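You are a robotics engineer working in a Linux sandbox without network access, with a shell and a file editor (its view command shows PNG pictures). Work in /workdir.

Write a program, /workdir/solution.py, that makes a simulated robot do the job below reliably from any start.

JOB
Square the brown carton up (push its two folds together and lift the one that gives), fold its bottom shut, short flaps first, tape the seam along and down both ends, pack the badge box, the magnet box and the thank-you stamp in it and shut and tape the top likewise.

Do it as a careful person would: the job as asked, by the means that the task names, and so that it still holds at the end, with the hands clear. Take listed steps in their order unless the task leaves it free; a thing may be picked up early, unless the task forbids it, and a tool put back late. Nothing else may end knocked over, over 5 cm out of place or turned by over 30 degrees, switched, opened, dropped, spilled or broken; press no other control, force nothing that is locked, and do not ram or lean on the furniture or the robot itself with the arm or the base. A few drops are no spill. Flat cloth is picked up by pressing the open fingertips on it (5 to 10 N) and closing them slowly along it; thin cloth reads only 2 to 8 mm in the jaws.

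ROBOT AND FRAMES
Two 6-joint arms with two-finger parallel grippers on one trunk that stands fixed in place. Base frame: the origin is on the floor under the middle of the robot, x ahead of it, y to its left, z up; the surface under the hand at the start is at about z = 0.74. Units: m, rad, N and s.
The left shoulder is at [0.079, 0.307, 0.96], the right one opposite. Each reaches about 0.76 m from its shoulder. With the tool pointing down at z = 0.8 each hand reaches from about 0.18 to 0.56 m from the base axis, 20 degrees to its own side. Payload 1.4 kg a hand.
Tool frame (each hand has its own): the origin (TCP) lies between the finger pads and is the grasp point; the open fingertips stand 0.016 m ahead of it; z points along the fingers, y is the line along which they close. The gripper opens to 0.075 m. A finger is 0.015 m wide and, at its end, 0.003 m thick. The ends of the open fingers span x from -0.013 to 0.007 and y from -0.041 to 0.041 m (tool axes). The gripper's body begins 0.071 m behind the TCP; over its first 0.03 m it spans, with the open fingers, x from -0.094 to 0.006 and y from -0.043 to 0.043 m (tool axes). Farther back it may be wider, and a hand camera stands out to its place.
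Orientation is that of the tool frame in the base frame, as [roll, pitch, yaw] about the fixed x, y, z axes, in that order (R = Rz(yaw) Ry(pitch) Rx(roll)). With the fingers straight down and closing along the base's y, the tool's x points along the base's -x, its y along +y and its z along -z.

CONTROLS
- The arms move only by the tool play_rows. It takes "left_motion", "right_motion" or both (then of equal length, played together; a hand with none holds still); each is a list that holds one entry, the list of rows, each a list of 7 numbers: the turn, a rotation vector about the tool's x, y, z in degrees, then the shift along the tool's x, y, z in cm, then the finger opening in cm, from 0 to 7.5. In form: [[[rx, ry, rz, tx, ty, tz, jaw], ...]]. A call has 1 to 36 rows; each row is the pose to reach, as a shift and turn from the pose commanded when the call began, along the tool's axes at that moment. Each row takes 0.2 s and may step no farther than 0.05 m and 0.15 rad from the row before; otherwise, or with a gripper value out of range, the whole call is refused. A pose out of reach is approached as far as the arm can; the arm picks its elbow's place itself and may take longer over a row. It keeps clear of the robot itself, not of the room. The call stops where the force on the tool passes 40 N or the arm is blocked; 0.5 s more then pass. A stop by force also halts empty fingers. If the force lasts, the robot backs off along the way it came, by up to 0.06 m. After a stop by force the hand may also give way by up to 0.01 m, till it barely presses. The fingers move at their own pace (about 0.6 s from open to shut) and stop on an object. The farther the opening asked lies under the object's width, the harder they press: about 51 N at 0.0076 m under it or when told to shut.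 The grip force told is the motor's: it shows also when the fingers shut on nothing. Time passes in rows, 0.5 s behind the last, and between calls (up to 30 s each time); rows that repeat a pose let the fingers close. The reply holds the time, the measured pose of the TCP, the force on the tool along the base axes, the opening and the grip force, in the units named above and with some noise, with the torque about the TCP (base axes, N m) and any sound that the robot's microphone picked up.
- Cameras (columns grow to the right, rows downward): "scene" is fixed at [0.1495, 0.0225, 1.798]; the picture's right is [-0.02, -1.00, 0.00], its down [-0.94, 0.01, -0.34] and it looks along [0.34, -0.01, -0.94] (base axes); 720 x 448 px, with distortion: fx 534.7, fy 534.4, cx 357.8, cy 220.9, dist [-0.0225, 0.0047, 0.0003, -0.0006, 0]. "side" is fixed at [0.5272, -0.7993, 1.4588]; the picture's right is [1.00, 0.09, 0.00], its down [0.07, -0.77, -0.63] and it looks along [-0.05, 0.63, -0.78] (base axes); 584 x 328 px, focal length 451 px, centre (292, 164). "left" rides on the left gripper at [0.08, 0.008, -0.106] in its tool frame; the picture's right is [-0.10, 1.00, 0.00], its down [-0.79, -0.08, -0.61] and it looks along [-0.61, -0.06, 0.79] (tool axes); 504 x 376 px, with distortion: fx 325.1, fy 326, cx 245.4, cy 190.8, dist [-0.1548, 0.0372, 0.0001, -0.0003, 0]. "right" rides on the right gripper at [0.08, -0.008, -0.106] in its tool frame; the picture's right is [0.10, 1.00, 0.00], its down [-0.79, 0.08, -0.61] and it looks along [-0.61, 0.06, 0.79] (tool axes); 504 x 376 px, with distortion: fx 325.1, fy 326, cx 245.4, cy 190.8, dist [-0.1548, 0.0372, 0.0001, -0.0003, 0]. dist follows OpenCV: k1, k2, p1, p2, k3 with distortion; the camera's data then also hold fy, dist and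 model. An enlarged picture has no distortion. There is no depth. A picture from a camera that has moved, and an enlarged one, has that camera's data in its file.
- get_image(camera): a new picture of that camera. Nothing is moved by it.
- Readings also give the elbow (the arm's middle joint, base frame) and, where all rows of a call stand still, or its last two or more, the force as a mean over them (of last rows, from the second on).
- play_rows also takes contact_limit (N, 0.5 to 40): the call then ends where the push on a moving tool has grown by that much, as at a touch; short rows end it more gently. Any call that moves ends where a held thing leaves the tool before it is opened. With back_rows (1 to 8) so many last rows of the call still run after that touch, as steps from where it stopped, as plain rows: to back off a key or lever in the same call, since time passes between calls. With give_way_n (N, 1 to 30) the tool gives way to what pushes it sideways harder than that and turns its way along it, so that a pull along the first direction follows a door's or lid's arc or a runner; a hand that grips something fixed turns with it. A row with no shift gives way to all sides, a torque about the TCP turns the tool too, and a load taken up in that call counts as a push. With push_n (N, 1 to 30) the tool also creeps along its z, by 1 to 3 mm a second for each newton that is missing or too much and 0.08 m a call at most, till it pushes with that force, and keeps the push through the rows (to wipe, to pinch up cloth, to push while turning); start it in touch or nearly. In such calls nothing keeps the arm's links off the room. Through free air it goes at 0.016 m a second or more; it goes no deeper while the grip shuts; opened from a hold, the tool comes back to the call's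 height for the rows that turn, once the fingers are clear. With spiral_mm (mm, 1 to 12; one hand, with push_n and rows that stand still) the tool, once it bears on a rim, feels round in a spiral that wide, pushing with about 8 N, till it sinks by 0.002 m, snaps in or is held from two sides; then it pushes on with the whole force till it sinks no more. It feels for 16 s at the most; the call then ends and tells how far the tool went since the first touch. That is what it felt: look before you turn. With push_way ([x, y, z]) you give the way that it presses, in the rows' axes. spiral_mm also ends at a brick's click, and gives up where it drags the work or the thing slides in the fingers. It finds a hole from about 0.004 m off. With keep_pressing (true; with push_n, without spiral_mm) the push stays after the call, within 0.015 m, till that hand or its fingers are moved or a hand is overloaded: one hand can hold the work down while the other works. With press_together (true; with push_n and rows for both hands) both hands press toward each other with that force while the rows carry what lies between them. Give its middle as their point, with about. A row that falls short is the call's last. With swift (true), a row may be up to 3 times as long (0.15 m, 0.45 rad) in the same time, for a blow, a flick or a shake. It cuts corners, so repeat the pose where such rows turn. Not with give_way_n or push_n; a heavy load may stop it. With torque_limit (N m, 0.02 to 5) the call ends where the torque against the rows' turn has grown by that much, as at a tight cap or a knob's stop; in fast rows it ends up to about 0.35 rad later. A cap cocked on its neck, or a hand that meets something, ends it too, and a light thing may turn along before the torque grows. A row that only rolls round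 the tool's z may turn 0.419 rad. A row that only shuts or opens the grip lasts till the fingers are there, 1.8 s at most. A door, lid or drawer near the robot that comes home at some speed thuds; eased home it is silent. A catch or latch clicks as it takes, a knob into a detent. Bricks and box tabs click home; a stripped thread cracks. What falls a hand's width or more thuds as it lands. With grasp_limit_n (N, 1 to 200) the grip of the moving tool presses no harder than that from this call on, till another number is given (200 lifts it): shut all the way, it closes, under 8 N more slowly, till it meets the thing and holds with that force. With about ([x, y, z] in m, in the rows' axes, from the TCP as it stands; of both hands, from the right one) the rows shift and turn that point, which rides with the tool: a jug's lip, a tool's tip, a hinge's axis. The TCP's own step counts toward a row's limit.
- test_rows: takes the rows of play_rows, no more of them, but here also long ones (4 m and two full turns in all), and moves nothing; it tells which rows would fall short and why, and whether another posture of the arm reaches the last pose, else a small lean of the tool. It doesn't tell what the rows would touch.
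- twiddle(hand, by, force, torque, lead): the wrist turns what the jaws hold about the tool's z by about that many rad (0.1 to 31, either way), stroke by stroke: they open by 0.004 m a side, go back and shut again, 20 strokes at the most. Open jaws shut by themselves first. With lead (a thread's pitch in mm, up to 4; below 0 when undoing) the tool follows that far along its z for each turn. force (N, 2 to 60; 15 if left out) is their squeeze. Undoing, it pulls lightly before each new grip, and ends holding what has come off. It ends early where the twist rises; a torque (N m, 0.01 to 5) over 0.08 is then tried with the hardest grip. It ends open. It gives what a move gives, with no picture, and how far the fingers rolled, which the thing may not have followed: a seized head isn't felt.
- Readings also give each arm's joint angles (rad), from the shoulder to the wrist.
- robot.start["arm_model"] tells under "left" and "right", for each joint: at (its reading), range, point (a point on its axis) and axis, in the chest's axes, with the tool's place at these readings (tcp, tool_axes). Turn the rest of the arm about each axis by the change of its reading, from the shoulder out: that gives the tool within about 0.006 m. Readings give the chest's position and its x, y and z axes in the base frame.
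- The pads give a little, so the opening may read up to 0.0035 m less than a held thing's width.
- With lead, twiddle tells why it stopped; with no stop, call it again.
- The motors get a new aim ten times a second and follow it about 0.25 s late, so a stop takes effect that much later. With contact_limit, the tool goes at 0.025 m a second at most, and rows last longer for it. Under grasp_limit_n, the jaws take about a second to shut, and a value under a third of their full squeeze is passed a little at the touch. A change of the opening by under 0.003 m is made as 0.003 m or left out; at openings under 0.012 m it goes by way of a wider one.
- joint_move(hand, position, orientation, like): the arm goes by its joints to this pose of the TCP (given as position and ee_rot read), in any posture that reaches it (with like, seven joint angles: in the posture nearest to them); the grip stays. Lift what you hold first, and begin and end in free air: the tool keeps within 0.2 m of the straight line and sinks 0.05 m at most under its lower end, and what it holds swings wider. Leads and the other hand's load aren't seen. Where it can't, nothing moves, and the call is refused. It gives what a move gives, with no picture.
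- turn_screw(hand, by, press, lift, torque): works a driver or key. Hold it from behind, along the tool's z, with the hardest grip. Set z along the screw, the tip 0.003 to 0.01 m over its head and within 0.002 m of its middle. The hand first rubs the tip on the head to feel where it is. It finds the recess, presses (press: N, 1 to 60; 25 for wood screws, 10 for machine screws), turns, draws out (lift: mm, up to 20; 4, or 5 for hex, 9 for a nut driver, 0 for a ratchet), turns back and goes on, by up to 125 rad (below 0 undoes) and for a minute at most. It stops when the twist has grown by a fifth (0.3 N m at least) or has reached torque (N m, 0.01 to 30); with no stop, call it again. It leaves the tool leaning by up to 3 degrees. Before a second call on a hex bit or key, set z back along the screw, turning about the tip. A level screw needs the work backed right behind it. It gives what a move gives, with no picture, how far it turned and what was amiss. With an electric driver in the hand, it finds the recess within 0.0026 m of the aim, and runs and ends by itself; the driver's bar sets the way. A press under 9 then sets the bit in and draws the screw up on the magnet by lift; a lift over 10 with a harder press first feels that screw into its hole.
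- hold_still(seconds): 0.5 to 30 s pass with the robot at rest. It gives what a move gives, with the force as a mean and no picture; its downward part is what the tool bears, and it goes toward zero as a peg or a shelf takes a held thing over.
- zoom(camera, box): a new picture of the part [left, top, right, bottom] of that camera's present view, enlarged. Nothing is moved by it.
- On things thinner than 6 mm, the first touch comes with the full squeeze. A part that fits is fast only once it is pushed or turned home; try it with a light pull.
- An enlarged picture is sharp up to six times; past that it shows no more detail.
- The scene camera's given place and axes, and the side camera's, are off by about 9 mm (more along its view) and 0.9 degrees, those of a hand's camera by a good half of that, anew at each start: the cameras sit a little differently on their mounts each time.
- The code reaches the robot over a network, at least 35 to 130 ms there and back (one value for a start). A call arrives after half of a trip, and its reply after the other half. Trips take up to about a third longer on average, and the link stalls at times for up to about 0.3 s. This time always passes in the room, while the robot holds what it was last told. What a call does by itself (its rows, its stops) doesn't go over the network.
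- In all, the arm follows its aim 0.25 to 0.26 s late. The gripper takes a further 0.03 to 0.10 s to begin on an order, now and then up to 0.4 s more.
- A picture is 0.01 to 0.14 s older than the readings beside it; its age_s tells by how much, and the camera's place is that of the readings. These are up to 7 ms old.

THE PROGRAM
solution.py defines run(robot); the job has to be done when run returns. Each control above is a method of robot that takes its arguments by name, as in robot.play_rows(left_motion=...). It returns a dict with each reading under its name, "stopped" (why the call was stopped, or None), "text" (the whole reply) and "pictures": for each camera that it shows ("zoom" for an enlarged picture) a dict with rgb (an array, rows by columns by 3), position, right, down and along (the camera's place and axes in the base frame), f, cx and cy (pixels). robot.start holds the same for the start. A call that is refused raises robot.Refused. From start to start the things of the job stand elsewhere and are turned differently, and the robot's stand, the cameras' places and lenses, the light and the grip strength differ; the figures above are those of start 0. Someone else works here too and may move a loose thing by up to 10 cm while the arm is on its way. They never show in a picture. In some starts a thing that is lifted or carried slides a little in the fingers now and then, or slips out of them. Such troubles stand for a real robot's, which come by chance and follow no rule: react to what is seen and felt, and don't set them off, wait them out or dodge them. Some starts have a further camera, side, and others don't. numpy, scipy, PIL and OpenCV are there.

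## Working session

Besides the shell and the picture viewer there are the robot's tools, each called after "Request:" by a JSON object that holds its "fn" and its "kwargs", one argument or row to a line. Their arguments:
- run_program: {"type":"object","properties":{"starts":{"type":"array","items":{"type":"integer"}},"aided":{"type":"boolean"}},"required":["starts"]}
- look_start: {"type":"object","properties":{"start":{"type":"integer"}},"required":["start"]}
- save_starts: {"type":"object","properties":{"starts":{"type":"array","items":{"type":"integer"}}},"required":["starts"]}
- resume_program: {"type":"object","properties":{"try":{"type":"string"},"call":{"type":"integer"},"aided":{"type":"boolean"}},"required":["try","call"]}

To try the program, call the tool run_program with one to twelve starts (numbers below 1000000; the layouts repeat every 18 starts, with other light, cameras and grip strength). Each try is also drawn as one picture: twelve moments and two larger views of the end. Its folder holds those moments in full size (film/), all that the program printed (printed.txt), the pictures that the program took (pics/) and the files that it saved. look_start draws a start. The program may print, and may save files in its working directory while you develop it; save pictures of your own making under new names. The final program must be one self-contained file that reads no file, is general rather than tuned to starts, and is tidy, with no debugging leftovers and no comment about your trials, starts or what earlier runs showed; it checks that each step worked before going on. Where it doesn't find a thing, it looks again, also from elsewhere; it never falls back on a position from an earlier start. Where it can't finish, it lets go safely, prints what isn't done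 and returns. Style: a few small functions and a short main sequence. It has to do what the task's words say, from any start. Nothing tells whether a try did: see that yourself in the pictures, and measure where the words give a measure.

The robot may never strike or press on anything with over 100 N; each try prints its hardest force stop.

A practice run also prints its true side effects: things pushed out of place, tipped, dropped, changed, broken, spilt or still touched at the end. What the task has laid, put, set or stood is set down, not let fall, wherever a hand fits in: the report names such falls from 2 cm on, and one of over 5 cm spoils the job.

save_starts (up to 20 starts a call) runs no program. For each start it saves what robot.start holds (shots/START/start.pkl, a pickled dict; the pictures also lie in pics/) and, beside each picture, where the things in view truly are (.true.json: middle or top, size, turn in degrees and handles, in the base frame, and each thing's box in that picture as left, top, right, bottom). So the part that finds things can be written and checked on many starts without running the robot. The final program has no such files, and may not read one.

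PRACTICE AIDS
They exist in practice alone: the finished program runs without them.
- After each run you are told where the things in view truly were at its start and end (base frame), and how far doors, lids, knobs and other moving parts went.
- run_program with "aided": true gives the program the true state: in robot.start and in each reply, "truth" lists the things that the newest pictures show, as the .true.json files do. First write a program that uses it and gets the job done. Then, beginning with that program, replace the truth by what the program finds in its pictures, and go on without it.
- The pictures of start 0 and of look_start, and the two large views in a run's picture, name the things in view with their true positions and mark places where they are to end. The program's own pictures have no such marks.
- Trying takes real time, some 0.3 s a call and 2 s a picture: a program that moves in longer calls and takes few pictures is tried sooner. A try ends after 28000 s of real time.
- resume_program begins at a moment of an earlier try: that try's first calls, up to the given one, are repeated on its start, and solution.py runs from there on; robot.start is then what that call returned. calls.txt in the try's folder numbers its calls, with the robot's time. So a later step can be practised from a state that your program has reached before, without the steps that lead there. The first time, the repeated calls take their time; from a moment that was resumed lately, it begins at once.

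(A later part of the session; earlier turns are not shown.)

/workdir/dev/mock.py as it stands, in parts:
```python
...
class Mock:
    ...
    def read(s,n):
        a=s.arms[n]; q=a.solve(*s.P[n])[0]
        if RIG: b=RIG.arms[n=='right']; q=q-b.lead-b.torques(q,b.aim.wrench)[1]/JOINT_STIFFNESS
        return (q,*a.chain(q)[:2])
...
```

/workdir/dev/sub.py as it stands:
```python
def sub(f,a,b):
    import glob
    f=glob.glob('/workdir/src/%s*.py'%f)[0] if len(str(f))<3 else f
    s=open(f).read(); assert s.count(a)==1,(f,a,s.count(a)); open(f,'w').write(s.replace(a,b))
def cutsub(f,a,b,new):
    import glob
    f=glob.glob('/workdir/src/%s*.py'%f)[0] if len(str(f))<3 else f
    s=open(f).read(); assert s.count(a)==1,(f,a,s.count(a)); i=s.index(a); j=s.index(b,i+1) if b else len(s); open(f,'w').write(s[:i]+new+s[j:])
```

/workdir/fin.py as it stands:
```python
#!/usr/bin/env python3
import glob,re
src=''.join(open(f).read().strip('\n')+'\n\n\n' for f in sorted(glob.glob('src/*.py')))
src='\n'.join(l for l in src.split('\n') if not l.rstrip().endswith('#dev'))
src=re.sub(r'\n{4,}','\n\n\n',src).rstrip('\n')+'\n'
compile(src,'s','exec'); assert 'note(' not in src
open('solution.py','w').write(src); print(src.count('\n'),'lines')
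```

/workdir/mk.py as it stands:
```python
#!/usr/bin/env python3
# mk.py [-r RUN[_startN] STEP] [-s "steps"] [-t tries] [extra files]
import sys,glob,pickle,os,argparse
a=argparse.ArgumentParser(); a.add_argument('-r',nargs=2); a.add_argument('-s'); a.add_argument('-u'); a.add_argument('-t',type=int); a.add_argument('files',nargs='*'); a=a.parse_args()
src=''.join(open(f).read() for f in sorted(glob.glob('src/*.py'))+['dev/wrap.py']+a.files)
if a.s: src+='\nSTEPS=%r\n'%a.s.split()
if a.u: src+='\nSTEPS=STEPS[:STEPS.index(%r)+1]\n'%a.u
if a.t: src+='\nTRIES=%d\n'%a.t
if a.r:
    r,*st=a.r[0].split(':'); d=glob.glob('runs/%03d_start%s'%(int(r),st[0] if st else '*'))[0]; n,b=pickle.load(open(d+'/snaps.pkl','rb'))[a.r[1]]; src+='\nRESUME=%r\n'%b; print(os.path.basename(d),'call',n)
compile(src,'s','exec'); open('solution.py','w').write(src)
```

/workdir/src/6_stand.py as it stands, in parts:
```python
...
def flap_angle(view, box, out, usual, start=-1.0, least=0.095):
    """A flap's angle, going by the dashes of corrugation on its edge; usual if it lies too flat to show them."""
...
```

```bash
cd /workdir && cat src/4_items.py src/5_square.py src/6_stand.py
```

```text
# ---- the three things to pack

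GENTLE = 15
ASIDE = 0.3


def spot_item(item, view, near=np.array([0.45, 0.15]), span=0.35):
    return spot(view, item_shape(item), item.colour, near, span, np.arange(-90, 90, 10) * DEG,
                least=1.3 if item is STAMP else 1.0)


def grasps(item, place, ways):
    """For each lean, sideways lean and twist in ways: a pose to look from, and the grasp of an item."""
    for forward, sideways, twist in ways:
        for yaw in sorted((place[2], place[2] + np.pi), key=lambda yaw: -np.cos(yaw)):
            along = heading(yaw + twist * DEG)
            R = turn(sideways * DEG * along) @ frame(lean(along, forward), cross(Z, along))
            p = on_table(place, max(0.023 + 0.0004 * abs(sideways), item.size[2] - 0.005))
            yield [Aim(p - R @ [-0.025, 0, 0.1], R, OPEN), Aim(p, R)]


def plan_grasp(rig, item, upright, place):
    """The arm and its aims for taking an item: squarely with the left hand if it can, else in any way that holds."""
    ways = [(forward, 0, 0) for forward in ((0,) if upright else (0, 10, 20, 30, -10))]
    plan = rig.left.easiest(grasps(item, place, ways), 0.1, 0.04, above=0.04)
    if plan:
        return rig.left, plan
    twists = (0, 20, -20, 90) if item.size[0] < 0.065 else (0, 20, -20)
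    ways = sorted(((forward, sideways, twist) for forward in range(0, 60, 10) for sideways in (0, 15, -15)
                   for twist in twists), key=lambda way: way[0] + 2 * abs(way[1]) + 2 * abs(wrap(way[2], 90)))
    for least in (0.05, -0.02):
        for arm in rig.arms:
            plan = arm.easiest(grasps(item, place, ways), 0.1, least, above=0.005)
            if plan:
                return arm, plan
    raise Trouble(f'the {item.name} is out of reach')


def reach_for(rig, name, searcher, spotter, planner):
    """Brings open fingers round a thing, looking at it from close by first; returns the arm."""
    place = rig.places.pop(name, None)
    for looks in range(5):
        place = find(rig, searcher, name, spotter) if place is None else place
        arm, (above, grasp) = planner(place)
        rig.travel({**{other: other.home for other in rig.arms}, arm: above}, hold=1)
        expected, place = place, spotter(rig.look(arm), place, 0.13)
        note('item', name, place)  #dev
        if place is None and looks:
            place = expected  # Glare can hide it from close by, though it was just seen there.
        if place is not None and norm((place - expected)[:2]) < 0.02 and abs(wrap(place[2] - expected[2], np.pi)) < 0.15:
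            R = turn(wrap(place[2] - expected[2], np.pi) * Z)
            grasp = Aim(on_table(place) + R @ (grasp.p - on_table(expected)), R @ grasp.R, OPEN)
            rig.go(arm, grasp._replace(p=grasp.p + 0.035 * Z), step=0.02)
            rig.settle([arm], 0.003)
            rig.go(arm, grasp, step=0.012)
            rig.places[name] = place
            return arm
    raise Trouble(f'the {name} could not be taken')


def take(rig, item, upright=False):
    """Takes an item; returns the arm that holds it."""
    arm = reach_for(rig, item.name, rig.left, partial(spot_item, item), partial(plan_grasp, rig, item, upright))
    rig.grip([arm], 0, rows=5, grasp_limit_n=GENTLE)
    check(0.018 < arm.gap < 0.07, f'the {item.name} is not in the fingers')
    arm.taken_from = arm.aim
    return arm


def let_go(rig, arm, jaw):
    arm.taken_from = None
    rig.grip([arm], jaw, grasp_limit_n=200)


def put_back(rig, arm):
    """Sets what a hand holds down where it was taken from."""
    p, R = arm.taken_from[:2]
    rig.travel({arm: Aim(p + 0.15 * Z, R)})
    rig.go(arm, Aim(p + 0.03 * Z, R), step=0.02)
    rig.go(arm, Aim(p + 0.002 * Z, R), step=0.007)
    arm.weight = 0.0
    rig.go(arm, Aim(p, R), rows=2)
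    let_go(rig, arm, arm.gap + 0.028)
    rig.shift({arm: 0.08 * Z})


def free_spots(rig, item):
    """Places with room for an item, those well to the left first."""
    others = [rig.places[other.name][:2] for other in ITEMS if other is not item and other.name in rig.places]
    x, y, yaw = rig.places['carton']
    spots = [np.array([x, y]) for y in (0.325, 0.37, 0.25, 0.18, 0.11, 0.04, -0.02) for x in np.arange(0.28, 0.53, 0.02)]
    return [spot for spot in spots if all(norm(spot - other) > 0.098 for other in others)
            and (np.abs((spot - [x, y]) @ turn(yaw * Z)[:2, :2]) > [0.185, 0.24]).any()]


def set_aside(rig, item, arm):
    """Sets the item in the hand down as far out of the carton's way as the arm can."""
    held, yaw = arm.aim, wrap(rig.places[item.name][2], np.pi)
    down, = arm.easiest(([Aim(on_table(spot, held.p[2] - TABLE + 0.002), turn(by * Z) @ held.R)]
                         for spot in free_spots(rig, item) for by in (-yaw, np.pi - yaw, -yaw / 2)), 0.05, above=0.005)
    rig.go(arm, Aim(held.p + 0.045 * Z, held.R), Aim(down.p + 0.045 * Z, down.R), swing=0.14, hold=0)
    check(arm.gap > 0.018, f'the {item.name} slipped from the fingers')
    rig.go(arm, down, step=0.012)
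    let_go(rig, arm, OPEN)
    rig.shift({arm: 0.08 * Z})
    rig.places[item.name] = np.r_[down.p[:2], yaw + turn_of(down.R @ held.R.T)[2]]


def clear_table(rig):
    """Makes room for the carton."""
    rig.rest()
    view = rig.overview()
    for item in ITEMS:
        place = spot_item(item, view)
        rig.places[item.name] = find(rig, rig.left, item.name, partial(spot_item, item)) if place is None else place
    for item in sorted(ITEMS, key=lambda item: norm(rig.places[item.name][:2] - [0.3, ASIDE])):
        for _ in range(3):
            x, y, _ = rig.places[item.name]
            if y < ASIDE or not 0.27 < x < 0.53:
                set_aside(rig, item, take(rig, item))


# ---- squaring the carton up

FLAT_PLACE = np.array([0.385, -0.07, 0.0])


def slide_flat(rig, place):
    """Slides the flat carton towards its place with a fingertip of each hand."""
    swing = np.clip(-place[2], -40 * DEG, 40 * DEG)
    way = on_table(FLAT_PLACE) - 0.045 * X * (abs(place[2]) > 35 * DEG) - on_table(place)

    def finger(arm, tilt, share, height, force=0):
        middle = on_table(place, height) + way * share + max(0.335 - place[0], 0) * heading(swing * share)
        point = middle + 0.105 * arm.side * cross(Z, heading(swing * (share - 0.5)))
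        push = force * (0.4 * (share > 0) * unit(way) - Z)
        return touch(point, frame(lean(X - arm.side * Y, tilt), Y + arm.side * X / 3), push, 0)

    def fingers(*state):
        return {arm: finger(arm, tilt, *state) for arm, tilt in tilts.items()}

    tilts = {arm: max((20, 28, 36, 44), key=lambda tilt: min(0.1, arm.ease([finger(arm, tilt, 0, 0.011, 3.5)])))
             for arm in rig.arms}
    rig.travel(fingers(0, 0.09))
    rig.move([fingers(0, 0.016), fingers(0, 0.011, 3.5)], step=0.02, rows=2)
    rig.move([fingers(share, 0.011, 3.5) for share in (0.25, 0.5, 0.75, 1)], step=0.015, hold=2)
    rig.move([fingers(1, 0.08)], hold=0)


def centre_flat(rig):
    """Brings the flat carton between the arms, its bottom towards the robot."""
    for _ in range(9):
        place = rig.places['carton'] = find_flat(rig)[0]
        note('flat', place)  #dev
        if (np.abs(place - FLAT_PLACE) < [0.018, 0.025, 5 * DEG]).all():
            return place
        slide_flat(rig, place)
    raise Trouble('the flat carton could not be brought between the arms')


def find_lying(rig, corner):
    """The x, y and yaw of the carton on its side, and the angle of its corners."""
    x, y, yaw = rig.places['carton'][:3]
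    rig.rest()
    view = rig.overview(np.array([x, y, TABLE + 0.06]), 0.62)
    fits = []
    for angle in {corner, *np.radians([2, 35, 65, 90, 110])}:
        place = search(view, lambda *place: lying_carton(*place, angle), 'brown', np.array([x, y]), 0.14,
                       yaw + np.arange(-30, 31, 5) * DEG)[1]
        fits.append(fit([view], lying_carton, 'brown', np.r_[place, angle], [0.02, 0.02, 0.1, 0.2]))
    best = max(fits, key=lambda found: found.seen)
    note('lying', best.x, best.seen, sorted(round(f.seen, 2) for f in fits))  #dev
    check(best.seen > 0.4, 'the carton does not lie as it should')
    rig.places['carton'] = best.x[:3]
    return best.x


def bend_corners(rig, place):
    """Pushes the two folds together, lifts the right one and bends the corners as far as they go."""
    *_, yaw, corner = place
    up, left = heading(yaw), cross(Z, heading(yaw))
    pivot = on_table(place, CARD) + (WIDTH / 2 * np.cos(corner) - LENGTH / 2) * left
    level = np.zeros(2)

    def fingers(angle, force, gap=0.0, above=0.0, down=(0, 0)):
        wall_angle = min(angle, 106 * DEG)
        wall, floor = turn(-wall_angle * up) @ -left, turn((angle - wall_angle) * up) @ left
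        early, late = np.interp(angle, [0.15, 0.5], [1, 0]), np.interp(angle, [0.35, 1.35], [0, 1])
        tips = np.outer(level + above, Z) + pivot + [
            (LENGTH + 0.001 + 0.004 * late + gap) * floor + 0.006 * late * wall,
            (WIDTH + 0.001 - 0.013 * late) * wall - (0.004 * late + gap) * left - (0.009 - 0.0075 * early) * Z]
        push = force * unit(tips[1] - tips[0])
        return {rig.left: touch(tips[0], frame(lean(-left, 45) + 0.3 * late * up, left),
                                push - down[0] * Z, 0, TIP - 0.0025 * Y),
                rig.right: touch(tips[1], frame(lean(left, 4 + 18 * early + 4 * late) + 0.15 * late * up, left),
                                 -push - down[1] * Z, 0, TIP + 0.0025 * Y)}

    def folds_give(force):
        rig.move([fingers(FLAT, 7, down=(2.5, 0))], step=0.008, rows=3, hold=2)
        flat = rig.span()
        note('span', flat)  #dev
        check(abs(flat - LENGTH - WIDTH) < 0.025, 'the folds are not between the fingers')
        rig.move([fingers(8 * DEG, 10, down=(2.5, -0.7)), fingers(9 * DEG, force, down=(2.5, -0.7))], rows=3, hold=2)
        flat = rig.span()
        rig.move([fingers(16 * DEG, force, down=(2, 0)), fingers(30 * DEG, force - 4, down=(1, 0))], step=0.008)
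        note('span', force, flat, rig.span())  #dev
        return flat - rig.span() > 0.005

    rig.travel(fingers(corner, 0, 0.03, 0.1))
    rig.move([fingers(corner, 0, 0.015, 0.015)], step=0.02)
    if corner > 15 * DEG:
        rig.move([fingers(corner, 0, 0.012, 0.003), fingers(corner, 0, 0.002)], step=0.005)
    else:
        rig.move([fingers(FLAT, 0, 0.012, (0.003, -0.0045)), fingers(FLAT, 0, 0.012, (-0.002, -0.0095), (3, 3))],
                 rows=2, hold=2)
        level += [arm.pose()[0][2] - arm.aim.p[2] - 0.002 for arm in rig.arms]
        note('level', level)  #dev
        rig.move([fingers(FLAT, 0, 0.01, 0, (2, 0)), fingers(FLAT, 1, 0.002, 0, (2, 0))], rows=3, hold=0)
        if not any(map(folds_give, (18, 23, 28))):
            rig.move([fingers(corner, 8), fingers(corner, 0, 0.01)], step=0.01)
            raise Trouble('the folds did not give')
    rig.move([fingers(angle * DEG, np.interp(angle, [35, 50, 70, 105], [9, 6, 4, 2]))
              for angle in range(42, 147, 8) if angle * DEG > corner + 0.05], step=0.012, hold=5)
    rig.move([fingers(angle * DEG, 1.5) for angle in range(138, 105, -8)]
             + [fingers(95 * DEG, 0), fingers(80 * DEG, 0, 0.015)], step=0.012, hold=0)
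    rig.shift({arm: 0.04 * arm.side * left + 0.04 * Z for arm in rig.arms})


def square(rig):
    """Opens the carton, and bends its corners past square until they spring back to just that."""
    place = find_lying(rig, FLAT)
    for _ in range(4):
        if place[3] < 15 * DEG:
            place[:3] = centre_flat(rig)
        if place[3] < 85 * DEG:
            bend_corners(rig, place)
            place = find_lying(rig, 85 * DEG)
    check(place[3] > 75 * DEG, 'the carton does not stay square')


# ---- standing the carton up and moving it

WORK_PLACES = {False: np.array([0.357, -0.032, 17 * DEG]), True: np.array([0.385, -0.04, 19.5 * DEG])}
SAG = 12 * DEG
SQUEEZE = 6


class Box:
    """The standing carton: the middle of its rim, and its directions along and across the seam."""

    def __init__(self, place, rim):
        self.place, self.short_flaps, self.long_flaps = place, (95, 95), (90, 90)
        self.c, self.u, self.v = np.array([place[0], place[1], rim]), heading(place[2]), heading(place[2] + np.pi / 2)

    def at(self, u, v, z):
        return self.c + u * self.u + v * self.v + z * Z


def rim_height(upright):
    return TABLE + LONG_WALL + (CARD if upright else FLAP + 0.0005)


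def standing_carton(upright, usual=STRAIGHT):
    """The carton on its closed bottom, or else on its top flaps, which may sway."""
    def shape(x, y, yaw, corner=90 * DEG, sway=0.0, *flaps):
        height = rim_height(upright) - LONG_WALL / 2 - (not upright) * FLAP * (1 - np.cos(sway))
        return carton(np.array([x, y, height]), turn(yaw * Z), corner,
                      np.full(4, 90 * DEG) if upright else (0, 0, sway, -sway), flaps or usual)
    return shape


def flap_angle(view, box, out, usual, start=-1.0, least=0.095):
    """A flap's angle, going by the dashes of corrugation on its edge; usual if it lies too flat to show them."""
    along, hinge, half, most = (box.u, WIDTH / 2, 0.1, 80) if abs(out @ box.v) > 0.5 else (box.v, LENGTH / 2, 0.068, 59)
    angles, steps = np.arange(-25, most)[:, None, None] * DEG, np.arange(start * half, half, 0.001)[:, None]
    pixels = view.project(box.c + steps * along + (hinge - FLAP * np.sin(angles)) * out + FLAP * np.cos(angles) * Z)
    light, card = np.log(sample(view.light, pixels) + 1), cv2.blur(sample(view.mask('brown'), pixels), (19, 1)) > 0.5
    dashes = np.median(cv2.dilate(card * np.abs(light - cv2.blur(light, (19, 1))), np.ones((5, 1))), 1)
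    return angles.flat[dashes.argmax()] / DEG if dashes.max() > least else usual


def find_box(rig):
    """Measures the standing carton, and how far its upper flaps are bent in."""
    (x, y, yaw), shape = rig.places['carton'], standing_carton(rig.upright)
    rig.rest()
    view = rig.overview(np.array([x, y, TABLE + 0.1]), 0.55)
    evidence, fits = view.mask('brown') - view.mask('table'), []
    for long_flaps in (0, 0), (0, 45), (45, 0), (45, 45), (90, 90):
        rest = np.radians([90, 0, rig.short_flaps, rig.short_flaps, *long_flaps])
        place = search(view, lambda *place: shape(*place, *rest), 'brown', np.array([x, y]), 0.13,
                       yaw + np.arange(-32, 33, 4) * DEG)[1]
        fits.append(fit([view], shape, 'brown', np.r_[place, rest], [0.02, 0.02, 0.1, 0.1, 0.05, 0.1, 0.1, 0.25, 0.25]))
    found = max(fits, key=lambda found: (paint(evidence.shape, view.project(shape(*found.x))) * evidence).sum())
    note('box', found.x, found.seen, found.matched)  #dev
    check(found.seen > 0.25 and found.matched > 0.6, 'the carton does not stand as it should')
    rig.places['carton'] = found.x[:3]
    box = Box(found.x[:3], rim_height(rig.upright))
    box.short_flaps = [flap_angle(view, box, side * box.u, rig.short_flaps) for side in (1, -1)]
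    box.long_flaps = [flap_angle(view, box, side * box.v, max(fitted / DEG, 45)) for side, fitted in zip((1, -1), found.x[7:])]
    note('flaps', np.round(box.short_flaps + box.long_flaps))  #dev
    return box


def follow_box(rig, box):
    """Measures the shut carton again while the hands are on it; None if it is not about there."""
    view, guess = rig.overview(box.c, 0.5), np.r_[box.c[:2], box.place[2], 90 * DEG, 0, SHUT]
    found = fit([view], standing_carton(rig.upright), 'brown', guess,
                [0.015, 0.012, 0.04, 0.03, 0.1] + [0.01] * 4, (0.035, 0.025, 0.015, 0.008, 0.004, 0.003))
    note('box', found.x, found.seen, found.matched)  #dev
    if found.seen < 0.22 or found.matched < 0.55:
        return None
    box = Box(found.x[:3], box.c[2])
    check(all(flap_angle(view, box, side * box.v, 90, 0, 0.18) == 90 for side in (1, -1)), 'a long flap is not shut')
    return box


def tip_up(rig, place):
    """Tips the carton up onto its top flaps by a bottom flap, and turns it lengthwise."""
    arm, goal = rig.right, WORK_PLACES[False]
    held = np.array([-LONG_WALL / 2 - 0.058, 0, (WIDTH + CARD) / 2])
    foot = np.array([LONG_WALL / 2 + FLAP, 0, -WIDTH / 2 - CARD])
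    start = on_table(place) + turn(place[2] * Z) @ held

    def standing(sag=0.0, lift=0.0):
        R = turn(goal[2] * Z) @ turn(sag * X)
        hinge = Box(goal, rim_height(False)).at(0, -(WIDTH + CARD) / 2, lift)
        return Aim(hinge + 0.058 * R[:, 2], R @ frame(lean(X, 22), Y))

    def tipped(share):
        yaw, pitch = place[2] + (goal[2] - 90 * DEG - place[2]) * share ** 1.5, (28 + 62 * share) * DEG
        height = (turn(pitch * Y) @ (held - foot))[2] + min(0.022, 0.1 * share)
        return Aim(on_table(start + (standing(SAG).p - start) * [share ** 2, share, 0], height),
                   turn(yaw * Z) @ turn((pitch + SAG * share) * Y) @ frame(heading(22 * DEG), -Z))

    pinch = Aim(on_table(start, 0.18) + 0.008 * heading(place[2]), tipped(0).R, OPEN)
    before = pinch._replace(p=pinch.p - 0.055 * pinch.R[:, 2] * [1, 1, 0])
    rig.travel({arm: before._replace(p=before.p + 0.12 * Z)})
    rig.go(arm, before, pinch, step=0.02)
    rig.grip([arm], 0)
    check(arm.gap > 0.001, 'the flap is not in the fingers')
    rig.go(arm, *map(tipped, np.linspace(0, 1, 13)[1:]), standing(SAG, 0.022), step=0.015, swing=0.07, hold=0)
    rig.go(arm, standing(SAG, 0.004), standing(), step=0.006, swing=0.05)
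    rig.grip([arm], 0.03)
    rig.shift({arm: 0.05 * Z})


def find_stance(rig, *guesses):
    """Which of several shapes, each about at a place, the carton has; and its x, y and yaw then."""
    rig.rest()
    view, fits = rig.overview(on_table(rig.places['carton'], 0.1), 0.65), []
    for which, (shape, near) in enumerate(guesses):
        score, place = search(view, shape, 'brown', near[:2], 0.16, near[2] + np.arange(-40, 41, 4) * DEG)
        found = fit([view], shape, 'brown', np.r_[place, 90 * DEG], [0.02, 0.02, 0.1, 0.1])
        fits.append((2 * score + found.seen, which, found))
    _, which, found = max(fits)
    note('stance', [(round(s, 2), f.x.round(3), round(f.seen, 2), round(f.matched, 2)) for s, _, f in fits])  #dev
    check(found.seen > 0.3 and found.matched > 0.5, 'the carton does not stand as it should')
    rig.places['carton'] = found.x[:3]
    return which, found.x[:3]


def stand(rig):
    """Stands the carton bottom up."""
    for _ in range(3):
        stands, place = find_stance(rig, (lambda x, y, yaw, corner=90 * DEG: lying_carton(x, y, yaw, corner),
                                          rig.places['carton']), (standing_carton(False), WORK_PLACES[False]))
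        if stands:
            return
        tip_up(rig, place)
    raise Trouble('the carton does not stay on end')


def carry(rig, poses):
    """Squeezes the long walls between the sides of the shut fingertips, about which the carton can swing.

    Each pose on the way gives the x, y, yaw and height of the point between the hands, and their lean forwards."""
    def hands(pose, force=0.0, gap=0.0, up=0.0):
        v, leg = heading(pose[2] + np.pi / 2), {}
        for arm in rig.arms:
            side = arm.side * v
            point = on_table(pose, pose[3] + up) + (WIDTH / 2 + CARD + 0.002 + gap) * side
            leg[arm] = touch(point, turn(-pose[4] * DEG * v) @ frame(lean(-side, 36), v), -force * side, 0)
        return leg

    first, last = poses[0], poses[-1]
    rig.travel(hands(first, 0, 0.07, 0.04))
    rig.move([hands(first, 0, 0.03), hands(first, 0, 0.008)], step=0.02)
    rig.settle(rig.arms)
    rig.move([hands(first, 2), hands(first, SQUEEZE)], rows=3)
    try:
        check(abs(rig.span() - WIDTH - 0.01) < 0.014, 'the carton is not between the hands')
        rig.move([hands(pose, SQUEEZE) for pose in poses[1:]], step=0.008, swing=0.07, hold=2)
    finally:
        rig.move([hands(last, 2), hands(last, 0, 0.005)], rows=2, hold=0)
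    rig.move([hands(last, 0, 0.03), hands(last, 0, 0.07, 0.04)], hold=0)
    rig.places['carton'] = np.array(last[:3])


def bring_to_work_place(rig):
    """Slides the standing carton to where both arms can work on it."""
    goal, height = WORK_PLACES[rig.upright], rim_height(rig.upright) - TABLE - 0.03
    for left in range(4, -1, -1):
        box = find_box(rig)
        if (np.abs(box.place - goal) < np.array([0.008, 0.01, 2.5 * DEG]) * (1 + 0.5 * (left < 3))).all():
            return box
        check(left, 'the carton could not be brought to its place')
        carry(rig, [(*place, height, 25) for place in np.linspace(box.place, goal, 3)])
```

```bash
cd /workdir && cat src/8_tape.py src/8_turn.py src/8_u_pack.py
```

```text
# ---- the tape gun

ROLLER = np.array([0.1415, -0.051, 0.003])
GUN_GRIP = np.array([-0.05, -0.017, 0]), frame(lean(X, 35), Y)
GUN_PARTS = np.array([cuboid([-0.09, -0.017, 0], np.eye(3), (0.127, 0.021, 0.028))]
                     + [cuboid([0.034, 0.008, 0], turn(angle * DEG * Z), (0.106, 0.014, 0.048))
                        for angle in range(0, 180, 15)])


def lying_gun(x, y, yaw):
    return [x, y, TABLE + 0.029] + GUN_PARTS @ turn(yaw * Z).T


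def spot_gun(view, near=np.array([0.42, -0.5]), span=0.3):
    return spot(view, lying_gun, 'brown or teal', near, span, np.arange(-90, 91, 6) * DEG)


class Gun:
    """The tape gun in the right hand: its place and turn there, and where it belongs on the table."""

    def __init__(self, rig):
        self.rig, self.arm, self.twist = rig, rig.right, 4 * DEG
        self.p, self.R = -GUN_GRIP[0] @ GUN_GRIP[1], GUN_GRIP[1].T
        reach_for(rig, 'tape gun', self.arm, spot_gun, self.plan)
        self.home = rig.places.setdefault('gun home', rig.places['tape gun'])
        rig.grip([self.arm], 0, rows=4, grasp_limit_n=200)
        check(0.015 < self.arm.gap < 0.03, 'the tape gun is not in the fingers')
        self.p = self.p + (self.arm.aim.p - self.arm.pose()[0]) @ self.arm.aim.R * [1, 0, 1]
        self.arm.weight, self.arm.weight_at = 5.0, self.p + self.R @ (0.008 * X)
        self.arm.taken_from = self.lying(self.home)
        rig.go(self.arm, *(self.lying(rig.places['tape gun'], height) for height in (0.03, 0.15)), step=0.02, hold=0)

    def plan(self, place):
        grasp = self.lying(place)
        return self.arm, (Aim(grasp.p - 0.1 * grasp.R[:, 2], grasp.R, OPEN), grasp)

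    def lying(self, place, height=0.0):
        return touch(on_table(place, 0.029 + height), turn(place[2] * Z) @ self.R.T, tip=self.p)

    def roller(self):
        return self.arm.point(self.p + self.R @ ROLLER)

    def over(self, box, u, z, slope, force=ZERO, v=0.0):
        """The aim that has the roller at u and z by the seam, with the handle raised by slope towards the robot."""
        yaw = box.place[2] + np.interp(u, [-0.1, 0.122], [self.twist, -5 * DEG])
        R = turn(yaw * Z) @ turn(slope * DEG * Y) @ turn(90 * DEG * X)
        return touch(box.at(u, v, z), R @ self.R.T, force, tip=self.p + self.R @ ROLLER)

    def choose_twist(self, box):
        """Twists the gun just enough for the wrist to reach the near wall; more brings the camera to the shoulder."""
        for self.twist in np.arange(9) * DEG:
            if self.arm.motors(self.over(box, -END, DEPTH, 41, 5.5 * box.u))[1] > 0.07:
                return

    def measure(self):
        """Holds the gun low over bare table and finds how it has come to sit in the fingers."""
        self.rig.travel({self.arm: self.over(Box([0.41, -0.25, 17 * DEG], 0.8), 0, 0, 48)}, hold=2)
        p, R = self.arm.pose()

        def held(*x):
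            turned = turn(self.R @ x[3:]) @ self.R
            return self.p + self.R @ (GUN_GRIP[0] + x[:3]) - turned @ GUN_GRIP[0], turned

        def shape(*x):
            return p + (held(*x)[0] + GUN_PARTS @ held(*x)[1].T) @ R.T

        found = fit([self.rig.overview(p, 0.45)], shape, 'brown or teal', np.zeros(6),
                    [0.005, 0.004, 0.005, 0.02, 0.08, 0.02], (0.025, 0.02, 0.012, 0.006, 0.004, 0.003), gap=0.005)
        note('held', np.round(found.x * ([1000] * 3 + [1 / DEG] * 3), 1), round(found.seen, 2), round(found.matched, 2))  #dev
        check(self.arm.gap > 0.015, 'the tape gun has slipped')
        if found.seen > 0.35 and found.matched > 0.6:
            self.p, self.R = held(*found.x * [0, 0, 1, 0, 1, 0])
            self.arm.taken_from = self.lying(self.home)


# ---- taping

END, TOP, DEPTH = 0.126, 0.013, -0.064
FAR_STRAY = -0.0055  # The stretched arm carries the gun left of where it reads.
FINGER_EDGE = TIP + 0.004 * X


def pressing(box, u, z, force, yaw, tilt):
    """The left hand's open fingers on the top, one each side of the seam."""
    towards = turn(-yaw * DEG * Z) @ box.u
    return touch(box.at(u, 0, z), frame(lean(towards, tilt), cross(Z, towards)), -force * Z, OPEN, FINGER_EDGE)


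def hold_flaps(rig, box):
    """Presses both long flaps shut near the robot's end, and then leans the hand out of the gun's way."""
    arm, hand, shift = rig.left, partial(pressing, box, -0.04), ZERO

    def on_flaps(angle):
        """The hand turns as it goes down, so that its fingertips come in towards the seam with the flaps."""
        apart = min((WIDTH / 2 - 0.055 * np.sin(angle * DEG)) / 0.039, 0.97)
        force = np.interp(angle, [min(np.mean(box.long_flaps), 82), 90], [0, 14])
        return hand(0.002 + 0.055 * np.cos(angle * DEG), force, np.arccos(apart) / DEG, 20)

    rig.travel({arm: hand(0.09, 0, 14, 20)})
    rig.go(arm, on_flaps(10), step=0.015, hold=0)
    for aims in ([*map(on_flaps, (42, 50, 58, 66))], [*map(on_flaps, (74, 82, 90))], [hand(0.002, 15, 60, 30)],
                 [hand(0.002, 16, 60, 40)], [hand(0.002, 18, 60, 49)]):
        rig.go(arm, *(aim._replace(p=aim.p + shift) for aim in aims), step=0.007, swing=0.07)
        miss = aims[-1].p + aims[-1].R @ FINGER_EDGE - arm.point(FINGER_EDGE)
        check(abs(miss[2]) < 0.015 and abs(miss @ box.v) < 0.017, 'the long flaps do not go down')
        shift = np.clip(shift + 0.6 * miss, -0.01, 0.01) * [1, 1, 0]


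def leave_flaps(rig, box):
    p, R = rig.left.pose()
    rig.go(rig.left, Aim(p + 0.006 * box.v + 0.016 * Z, R), rows=3, hold=0)
    rig.go(rig.left, Aim(p + 0.1 * box.v + 0.025 * Z, R), Aim(p + 0.22 * box.v + 0.08 * (box.u + Z), R), hold=0)


def hold_far_end(rig, box):
    rig.travel({rig.left: pressing(box, 0.04, 0.06, 0, 42, 26)})
    for z, force in (0.03, 0), (0.012, 0), (0.001, 4), (0.001, 19):
        rig.go(rig.left, pressing(box, 0.04, z, force, 42, 26), step=0.015, rows=2)
        check(rig.left.point(FINGER_EDGE)[2] < box.c[2] + z + 0.012, 'a long flap has come up')


class Taping:
    """Guides the gun's roller round the carton. It rolls freely, so it may not press on the corners."""

    def __init__(self, rig, gun, box):
        self.rig, self.gun, self.box = rig, gun, box
        self.drag, self.hand = ZERO, None

    def roll(self, u, z, slope, normal=ZERO, force=0.0, tolerance=0.008):
        """Rolls on to u and z, pressing on the face with this normal, which is then taken to be where it is felt."""
        rig, box, v = self.rig, self.box, np.interp(u, [0.09, 0.12], [-0.002, FAR_STRAY])
        for _ in range(5):
            self.drag = self.drag - (self.drag @ normal) * normal
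            leg = {rig.right: self.gun.over(box, u, z, slope, self.drag - force * normal, v)}
            if self.hand:
                leg[rig.left] = self.hand._replace(wrench=self.hand.wrench + np.r_[force * self.brace, ZERO])
            rig.move([leg], step=0.006 if force else 0.012, swing=0.05, rows=2)
            check(rig.right.gap > 0.015, 'the tape gun has slipped')
            note('gun', self.gun, box, round(1000 * u), round(1000 * z), round(force, 1), np.round([box.u, box.v, Z] @ self.drag, 1))  #dev
            miss = box.at(u, v, z) - self.gun.roller()
            beyond = miss @ normal
            stray = miss - beyond * normal
            check(abs(beyond) < 0.03, 'the roller does not bear on the carton')
            box.c = box.c - beyond * normal
            if abs(beyond) < 0.003:
                self.drag = np.clip(self.drag + 60 * stray, -2, 2)
            if norm(stray) < tolerance:
                break
        check(norm(stray) < 0.015, 'the roller does not follow the carton')

    def glide(self, u, z, slope, tolerance=0.012):
        self.drag = 0.5 * self.drag
        self.roll(u, z, slope, tolerance=tolerance)

    def follow(self):
        self.box = follow_box(self.rig, self.box) or self.box

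    def far_wall(self):
        rig, gun, box = self.rig, self.gun, self.box
        rig.go(gun.arm, gun.over(box, 0.09, 0.04, 62), step=0.02, hold=0)
        self.roll(0.09, TOP, 62, Z, 2)
        rig.go(gun.arm, gun.over(box, 0.09, 0.04, 62), gun.over(box, 0.15, 0.04, 68),
               gun.over(box, 0.147, DEPTH, 80, v=FAR_STRAY), step=0.02, swing=0.07, hold=0)
        self.hand, self.brace = rig.left.aim, 0.45 * box.u
        self.glide(END + 0.01, DEPTH, 80, 0.005)
        self.roll(END, DEPTH, 80, box.u, 2)
        self.roll(END, DEPTH, 80, box.u, 5)
        self.drag = self.drag + 0.7 * Z
        for z, slope in ((-0.051, 79), (-0.038, 76), (-0.025, 72), (-0.013, 68)):
            self.roll(END, z, slope, box.u, 5, 0.005)
        self.glide(END + 0.003, -0.008, 66)
        self.hand = None
        self.glide(END + 0.003, 0.026, 62)
        self.glide(0.1, 0.024, 62, 0.004)
        self.roll(0.1, TOP, 62, Z, 2.5, 0.004)

    def seam(self, start, end):
        for u in np.linspace(start, end, 1 + int((start - end) / 0.012)):
            self.roll(u, TOP, np.interp(u, [-0.1, 0.06], [53, 62]), Z, np.interp(u, [0.03, 0.06], [7, 10]))

    def near_wall(self):
        rig, box = self.rig, self.box
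        hold_far_end(rig, box)
        self.gun.choose_twist(box)
        self.roll(-0.098, TOP, 52, Z, 6, 0.003)
        self.glide(-0.098, TOP + 0.004, 52)
        self.glide(-END - 0.012, TOP + 0.004, 48, 0.008)
        self.glide(-END - 0.01, -0.017, 42, 0.004)
        self.hand, self.brace = rig.left.aim, -0.45 * box.u
        self.roll(-END, -0.017, 41, -box.u, 2.5, 0.004)
        for z in np.linspace(-0.017, DEPTH, 5):
            with suppress(OutOfReach):
                self.roll(-END, z, 41, -box.u, 5.5, 0.005)

    def cut(self):
        """Tips the gun until the blade cuts, and takes it away."""
        rig, gun, box = self.rig, self.gun, self.box
        rig.heard.clear()
        with suppress(Trouble):
            for slope in (48, 53, 58, 63):
                self.roll(-END - 0.0008 * (slope - 46), DEPTH, slope, -box.u, 5, 0.014)
                if 'snap' in ' '.join(rig.heard):
                    break
        rig.move([{rig.left: self.hand, gun.arm: gun.over(box, -0.148, DEPTH, slope)}], step=0.006, rows=3, hold=0)
        rig.move([{rig.left: Aim(self.hand.p + 0.01 * Z, self.hand.R), gun.arm: gun.over(box, -0.15, -0.01, 57)},
                  {rig.left: Aim(self.hand.p + 0.06 * Z, self.hand.R), gun.arm: gun.over(box, -0.145, 0.04, 60)}],
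                 step=0.02, hold=0)


def lay_tape(rig, gun):
    box = find_box(rig)
    hold_flaps(rig, box)
    box = follow_box(rig, box)
    check(box and (np.abs(box.place - WORK_PLACES[rig.upright]) < [0.02, 0.025, 7 * DEG]).all(), 'the carton has moved')
    gun.measure()
    rig.travel({gun.arm: gun.over(box, 0.06, 0.06, 50, v=-0.2)}, {gun.arm: gun.over(box, 0.09, 0.08, 55, v=-0.1)})
    taping = Taping(rig, gun, box)
    taping.far_wall()
    taping.seam(0.1, 0.075)
    leave_flaps(rig, box)
    taping.follow()
    taping.seam(0.062, -0.09)
    taping.follow()
    taping.near_wall()
    taping.cut()
    rig.rest()


def bare_length(view, box, start, end):
    """How much of the line from start to end looks like the card beside it, and so has no tape on it."""
    line = np.linspace(start, end, int(norm(end - start) / 0.002))[:, None]
    colours = np.dstack([view.warm, 2 * view.green, 0.7 * np.log(view.light)]).astype(np.float32)
    middle, *sides = (np.median(sample(colours, view.project(line + np.outer(np.linspace(v - 0.01, v + 0.01, 9), box.v))), 1)
                      for v in (0, 0.05, -0.05))
    contrast = np.linalg.norm(np.maximum(middle - sides, [-np.inf, -np.inf, 0]), axis=2).min(0)
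    return 0.002 * (contrast < 0.08).sum()


def check_tape(rig):
    """Looks at the seam from above, and at each end with a hand's camera."""
    box = find_box(rig)
    bare = [bare_length(rig.overview(box.c, 0.35), box, box.at(-0.106, 0, 0), box.at(0.106, 0, 0))]
    walls = {arm: box.at(arm.side * (LENGTH / 2 + CARD), 0, 0) for arm in rig.arms}
    rig.travel({arm: gaze(wall - 0.03 * Z, box.at(arm.side * 0.21, arm.side * 0.15, 0.11), 30)
                for arm, wall in walls.items()}, hold=1)
    bare += [bare_length(rig.look(arm), box, wall - 0.008 * Z, wall - 0.044 * Z) for arm, wall in walls.items()]
    rig.rest()
    note('bare', np.round(bare, 3))  #dev
    check(max(bare) < 0.007, 'the tape has a gap')


def tape(rig):
    """Tapes the far end, the seam and the near end in one run, and puts the gun back."""
    fold_long_flaps(rig)
    lay_tape(rig, Gun(rig))
    put_back(rig, rig.right)
    rig.places['tape gun'] = rig.places.pop('gun home')
    check_tape(rig)


# ---- turning the carton over

HALF_SIZE = np.array([LENGTH / 2 + CARD, (FLAP + LONG_WALL + CARD) / 2])


def carton_on_end(x, y, yaw, corner=90 * DEG):
    """The carton on a short wall; yaw points from its closed bottom to its open top."""
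    centre = np.array([x, y, TABLE + HALF_SIZE[0]]) - (FLAP - CARD) / 2 * heading(yaw)
    R = turn(yaw * Z) @ turn(-90 * DEG * Y) @ turn((90 * DEG - corner) * Z)
    return carton(centre, R, corner, STRAIGHT, np.full(4, 90 * DEG))


def quarter_turn(rig, place, half, pivot, goal, forwards):
    """Lifts the carton by a pivot, from which it swings a quarter turn towards the robot, and sets it down at goal.

    Its half size, and the pivot's place from its middle, are given forwards and upwards."""
    start, end = place + np.r_[pivot[0] * heading(place[2])[:2], 0], goal - np.r_[pivot[1] * heading(goal[2])[:2], 0]
    top = norm(half + pivot) + 0.012
    carry(rig, [(*start, half[1] + pivot[1], forwards), (*(start + end) / 2, top, 30), (*end, top, 30),
                (*end, half[0] + pivot[0] - 0.004, 30)])
    rig.places['carton'] = goal


def turn_over(rig):
    """Turns the carton over its near end, in two quarter turns."""
    goal = WORK_PLACES[True]
    for _ in range(6):
        shapes = standing_carton(rig.upright, STRAIGHT if rig.upright else SHUT), carton_on_end
        on_end, place = find_stance(rig, *((shape, rig.places['carton']) for shape in shapes))
        if on_end:
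            rig.upright, rig.short_flaps = True, 0
            quarter_turn(rig, place, HALF_SIZE[::-1], np.array([0.014, 0]), goal, 0)
        elif rig.upright:
            return
        else:
            quarter_turn(rig, place, HALF_SIZE, np.array([0.075, 0.028]), goal - [0, 0, 12 * DEG], 30)
    raise Trouble('the carton could not be turned over')


# ---- packing

Slot = namedtuple('Slot', 'item v level lean')
SLOTS = Slot(BADGE, 0.025, 0, 0), Slot(MAGNET, -0.035, 0, 7), Slot(STAMP, 0.023, BADGE.size[2], 0)
FLOOR = TABLE + 2 * CARD + 0.001


def take_upright(rig, item):
    """Takes an item from straight above with the left hand, after laying it within that hand's reach if need be."""
    for _ in range(3):
        arm = take(rig, item, upright=True)
        along = heading(rig.places[item.name][2])
        if arm is rig.left and arm.aim.R[2, 2] < -0.999 and abs(arm.aim.R[:, 0] @ along) > 0.99:
            return arm
        set_aside(rig, item, arm)
    raise Trouble(f'the {item.name} cannot be taken from above')


def way_in(box, slot, height):
    """The aims that lower the hand to a slot. It only just fits in the carton, lengthwise."""
    levels = 0.975, 0.89, 0.835, FLOOR + slot.level + height
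    return [Aim(box.at(0.006, share * slot.v, z - box.c[2]), turn(-(slot.lean + more) * DEG * box.u) @ frame(-Z, box.v))
            for z, share, more in zip(levels, (0.5, 0.8, 1, 1), (16, 6, 0, 0))]


def seen_inside(rig, box, item):
    view = rig.overview(box.c, 0.4)
    u, v = np.meshgrid(np.arange(-0.105, 0.105, 0.002), np.arange(-0.072, 0.072, 0.002))
    area = sample(view.mask(item.colour), view.project(box.at(u[..., None], v[..., None], -0.065))).sum() * 0.002 ** 2
    note('inside', item.name, round(area / item.size[0] / item.size[1], 2))  #dev
    return area > 0.15 * item.size[0] * item.size[1]


def put_in(rig, slot):
    item = slot.item
    arm = take_upright(rig, item)
    rig.shift({arm: 0.09 * Z})
    way = way_in(find_box(rig), slot, arm.taken_from.p[2] - TABLE)
    check(arm.ease(way) > -0.15, 'the carton is out of reach')
    rig.travel({arm: way[0]}, hold=1)
    check(arm.gap > 0.018, f'the {item.name} slipped from the fingers')
    try:
        rig.go(arm, *way[1:3], step=0.015)
        rig.settle([arm])
        rig.go(arm, way[3], step=0.008)
        note('in', rig.look(arm) and item.name)  #dev
        check(arm.pose()[0][2] < way[3].p[2] + 0.02, f'the {item.name} does not go down into the carton')
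        let_go(rig, arm, item.size[1] + 0.008)
    finally:
        if arm.gap < 0.018 or not arm.taken_from:
            rig.packed.append(item.name)
    rig.go(arm, *way[2::-1], step=0.02, hold=0)


def pack(rig):
    """Sets the two boxes side by side in the carton, and the stamp on top."""
    for slot in SLOTS:
        box = bring_to_work_place(rig)
        if slot.item is not STAMP and seen_inside(rig, box, slot.item):
            rig.packed.append(slot.item.name)
        if slot.item.name not in rig.packed:
            put_in(rig, slot)
```

```bash
cd /workdir && python3 - <<'E'
exec(open('dev/sub.py').read())
sub(6,"box.short_flaps = [flap_angle(view, box, side * box.u, rig.short_flaps) for side in (1, -1)]","box.short_flaps = [flap_angle(view, box, side * box.u, rig.short_flaps, least=0.15) for side in (1, -1)]")
E
./fin.py && cp solution.py /tmp/solution_final_108.py; ls runs 2>/dev/null | tail -3; ls; cat l.sh; ./mk.py -r 107:34 fold_long_flaps2
```

```text
1611 lines
107_start33
107_start34
107_start35
b.sh
c.sh
dev
fin.py
l.sh
m.py
mk.py
pics
r.py
runs
shots
solution.py
src
st.sh
start0
tl.sh
v
n=$(ls runs | cut -d_ -f1 | sort -n | tail -1)
for d in runs/${n}_*; do if [ $d/log.txt -nt solution.py ]; then echo $d; grep -v "${2:-^zzz}" $d/log.txt | tail -${1:-80} | cut -c1-210; else echo "old $d"; fi; done
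107_start34 call 381
```

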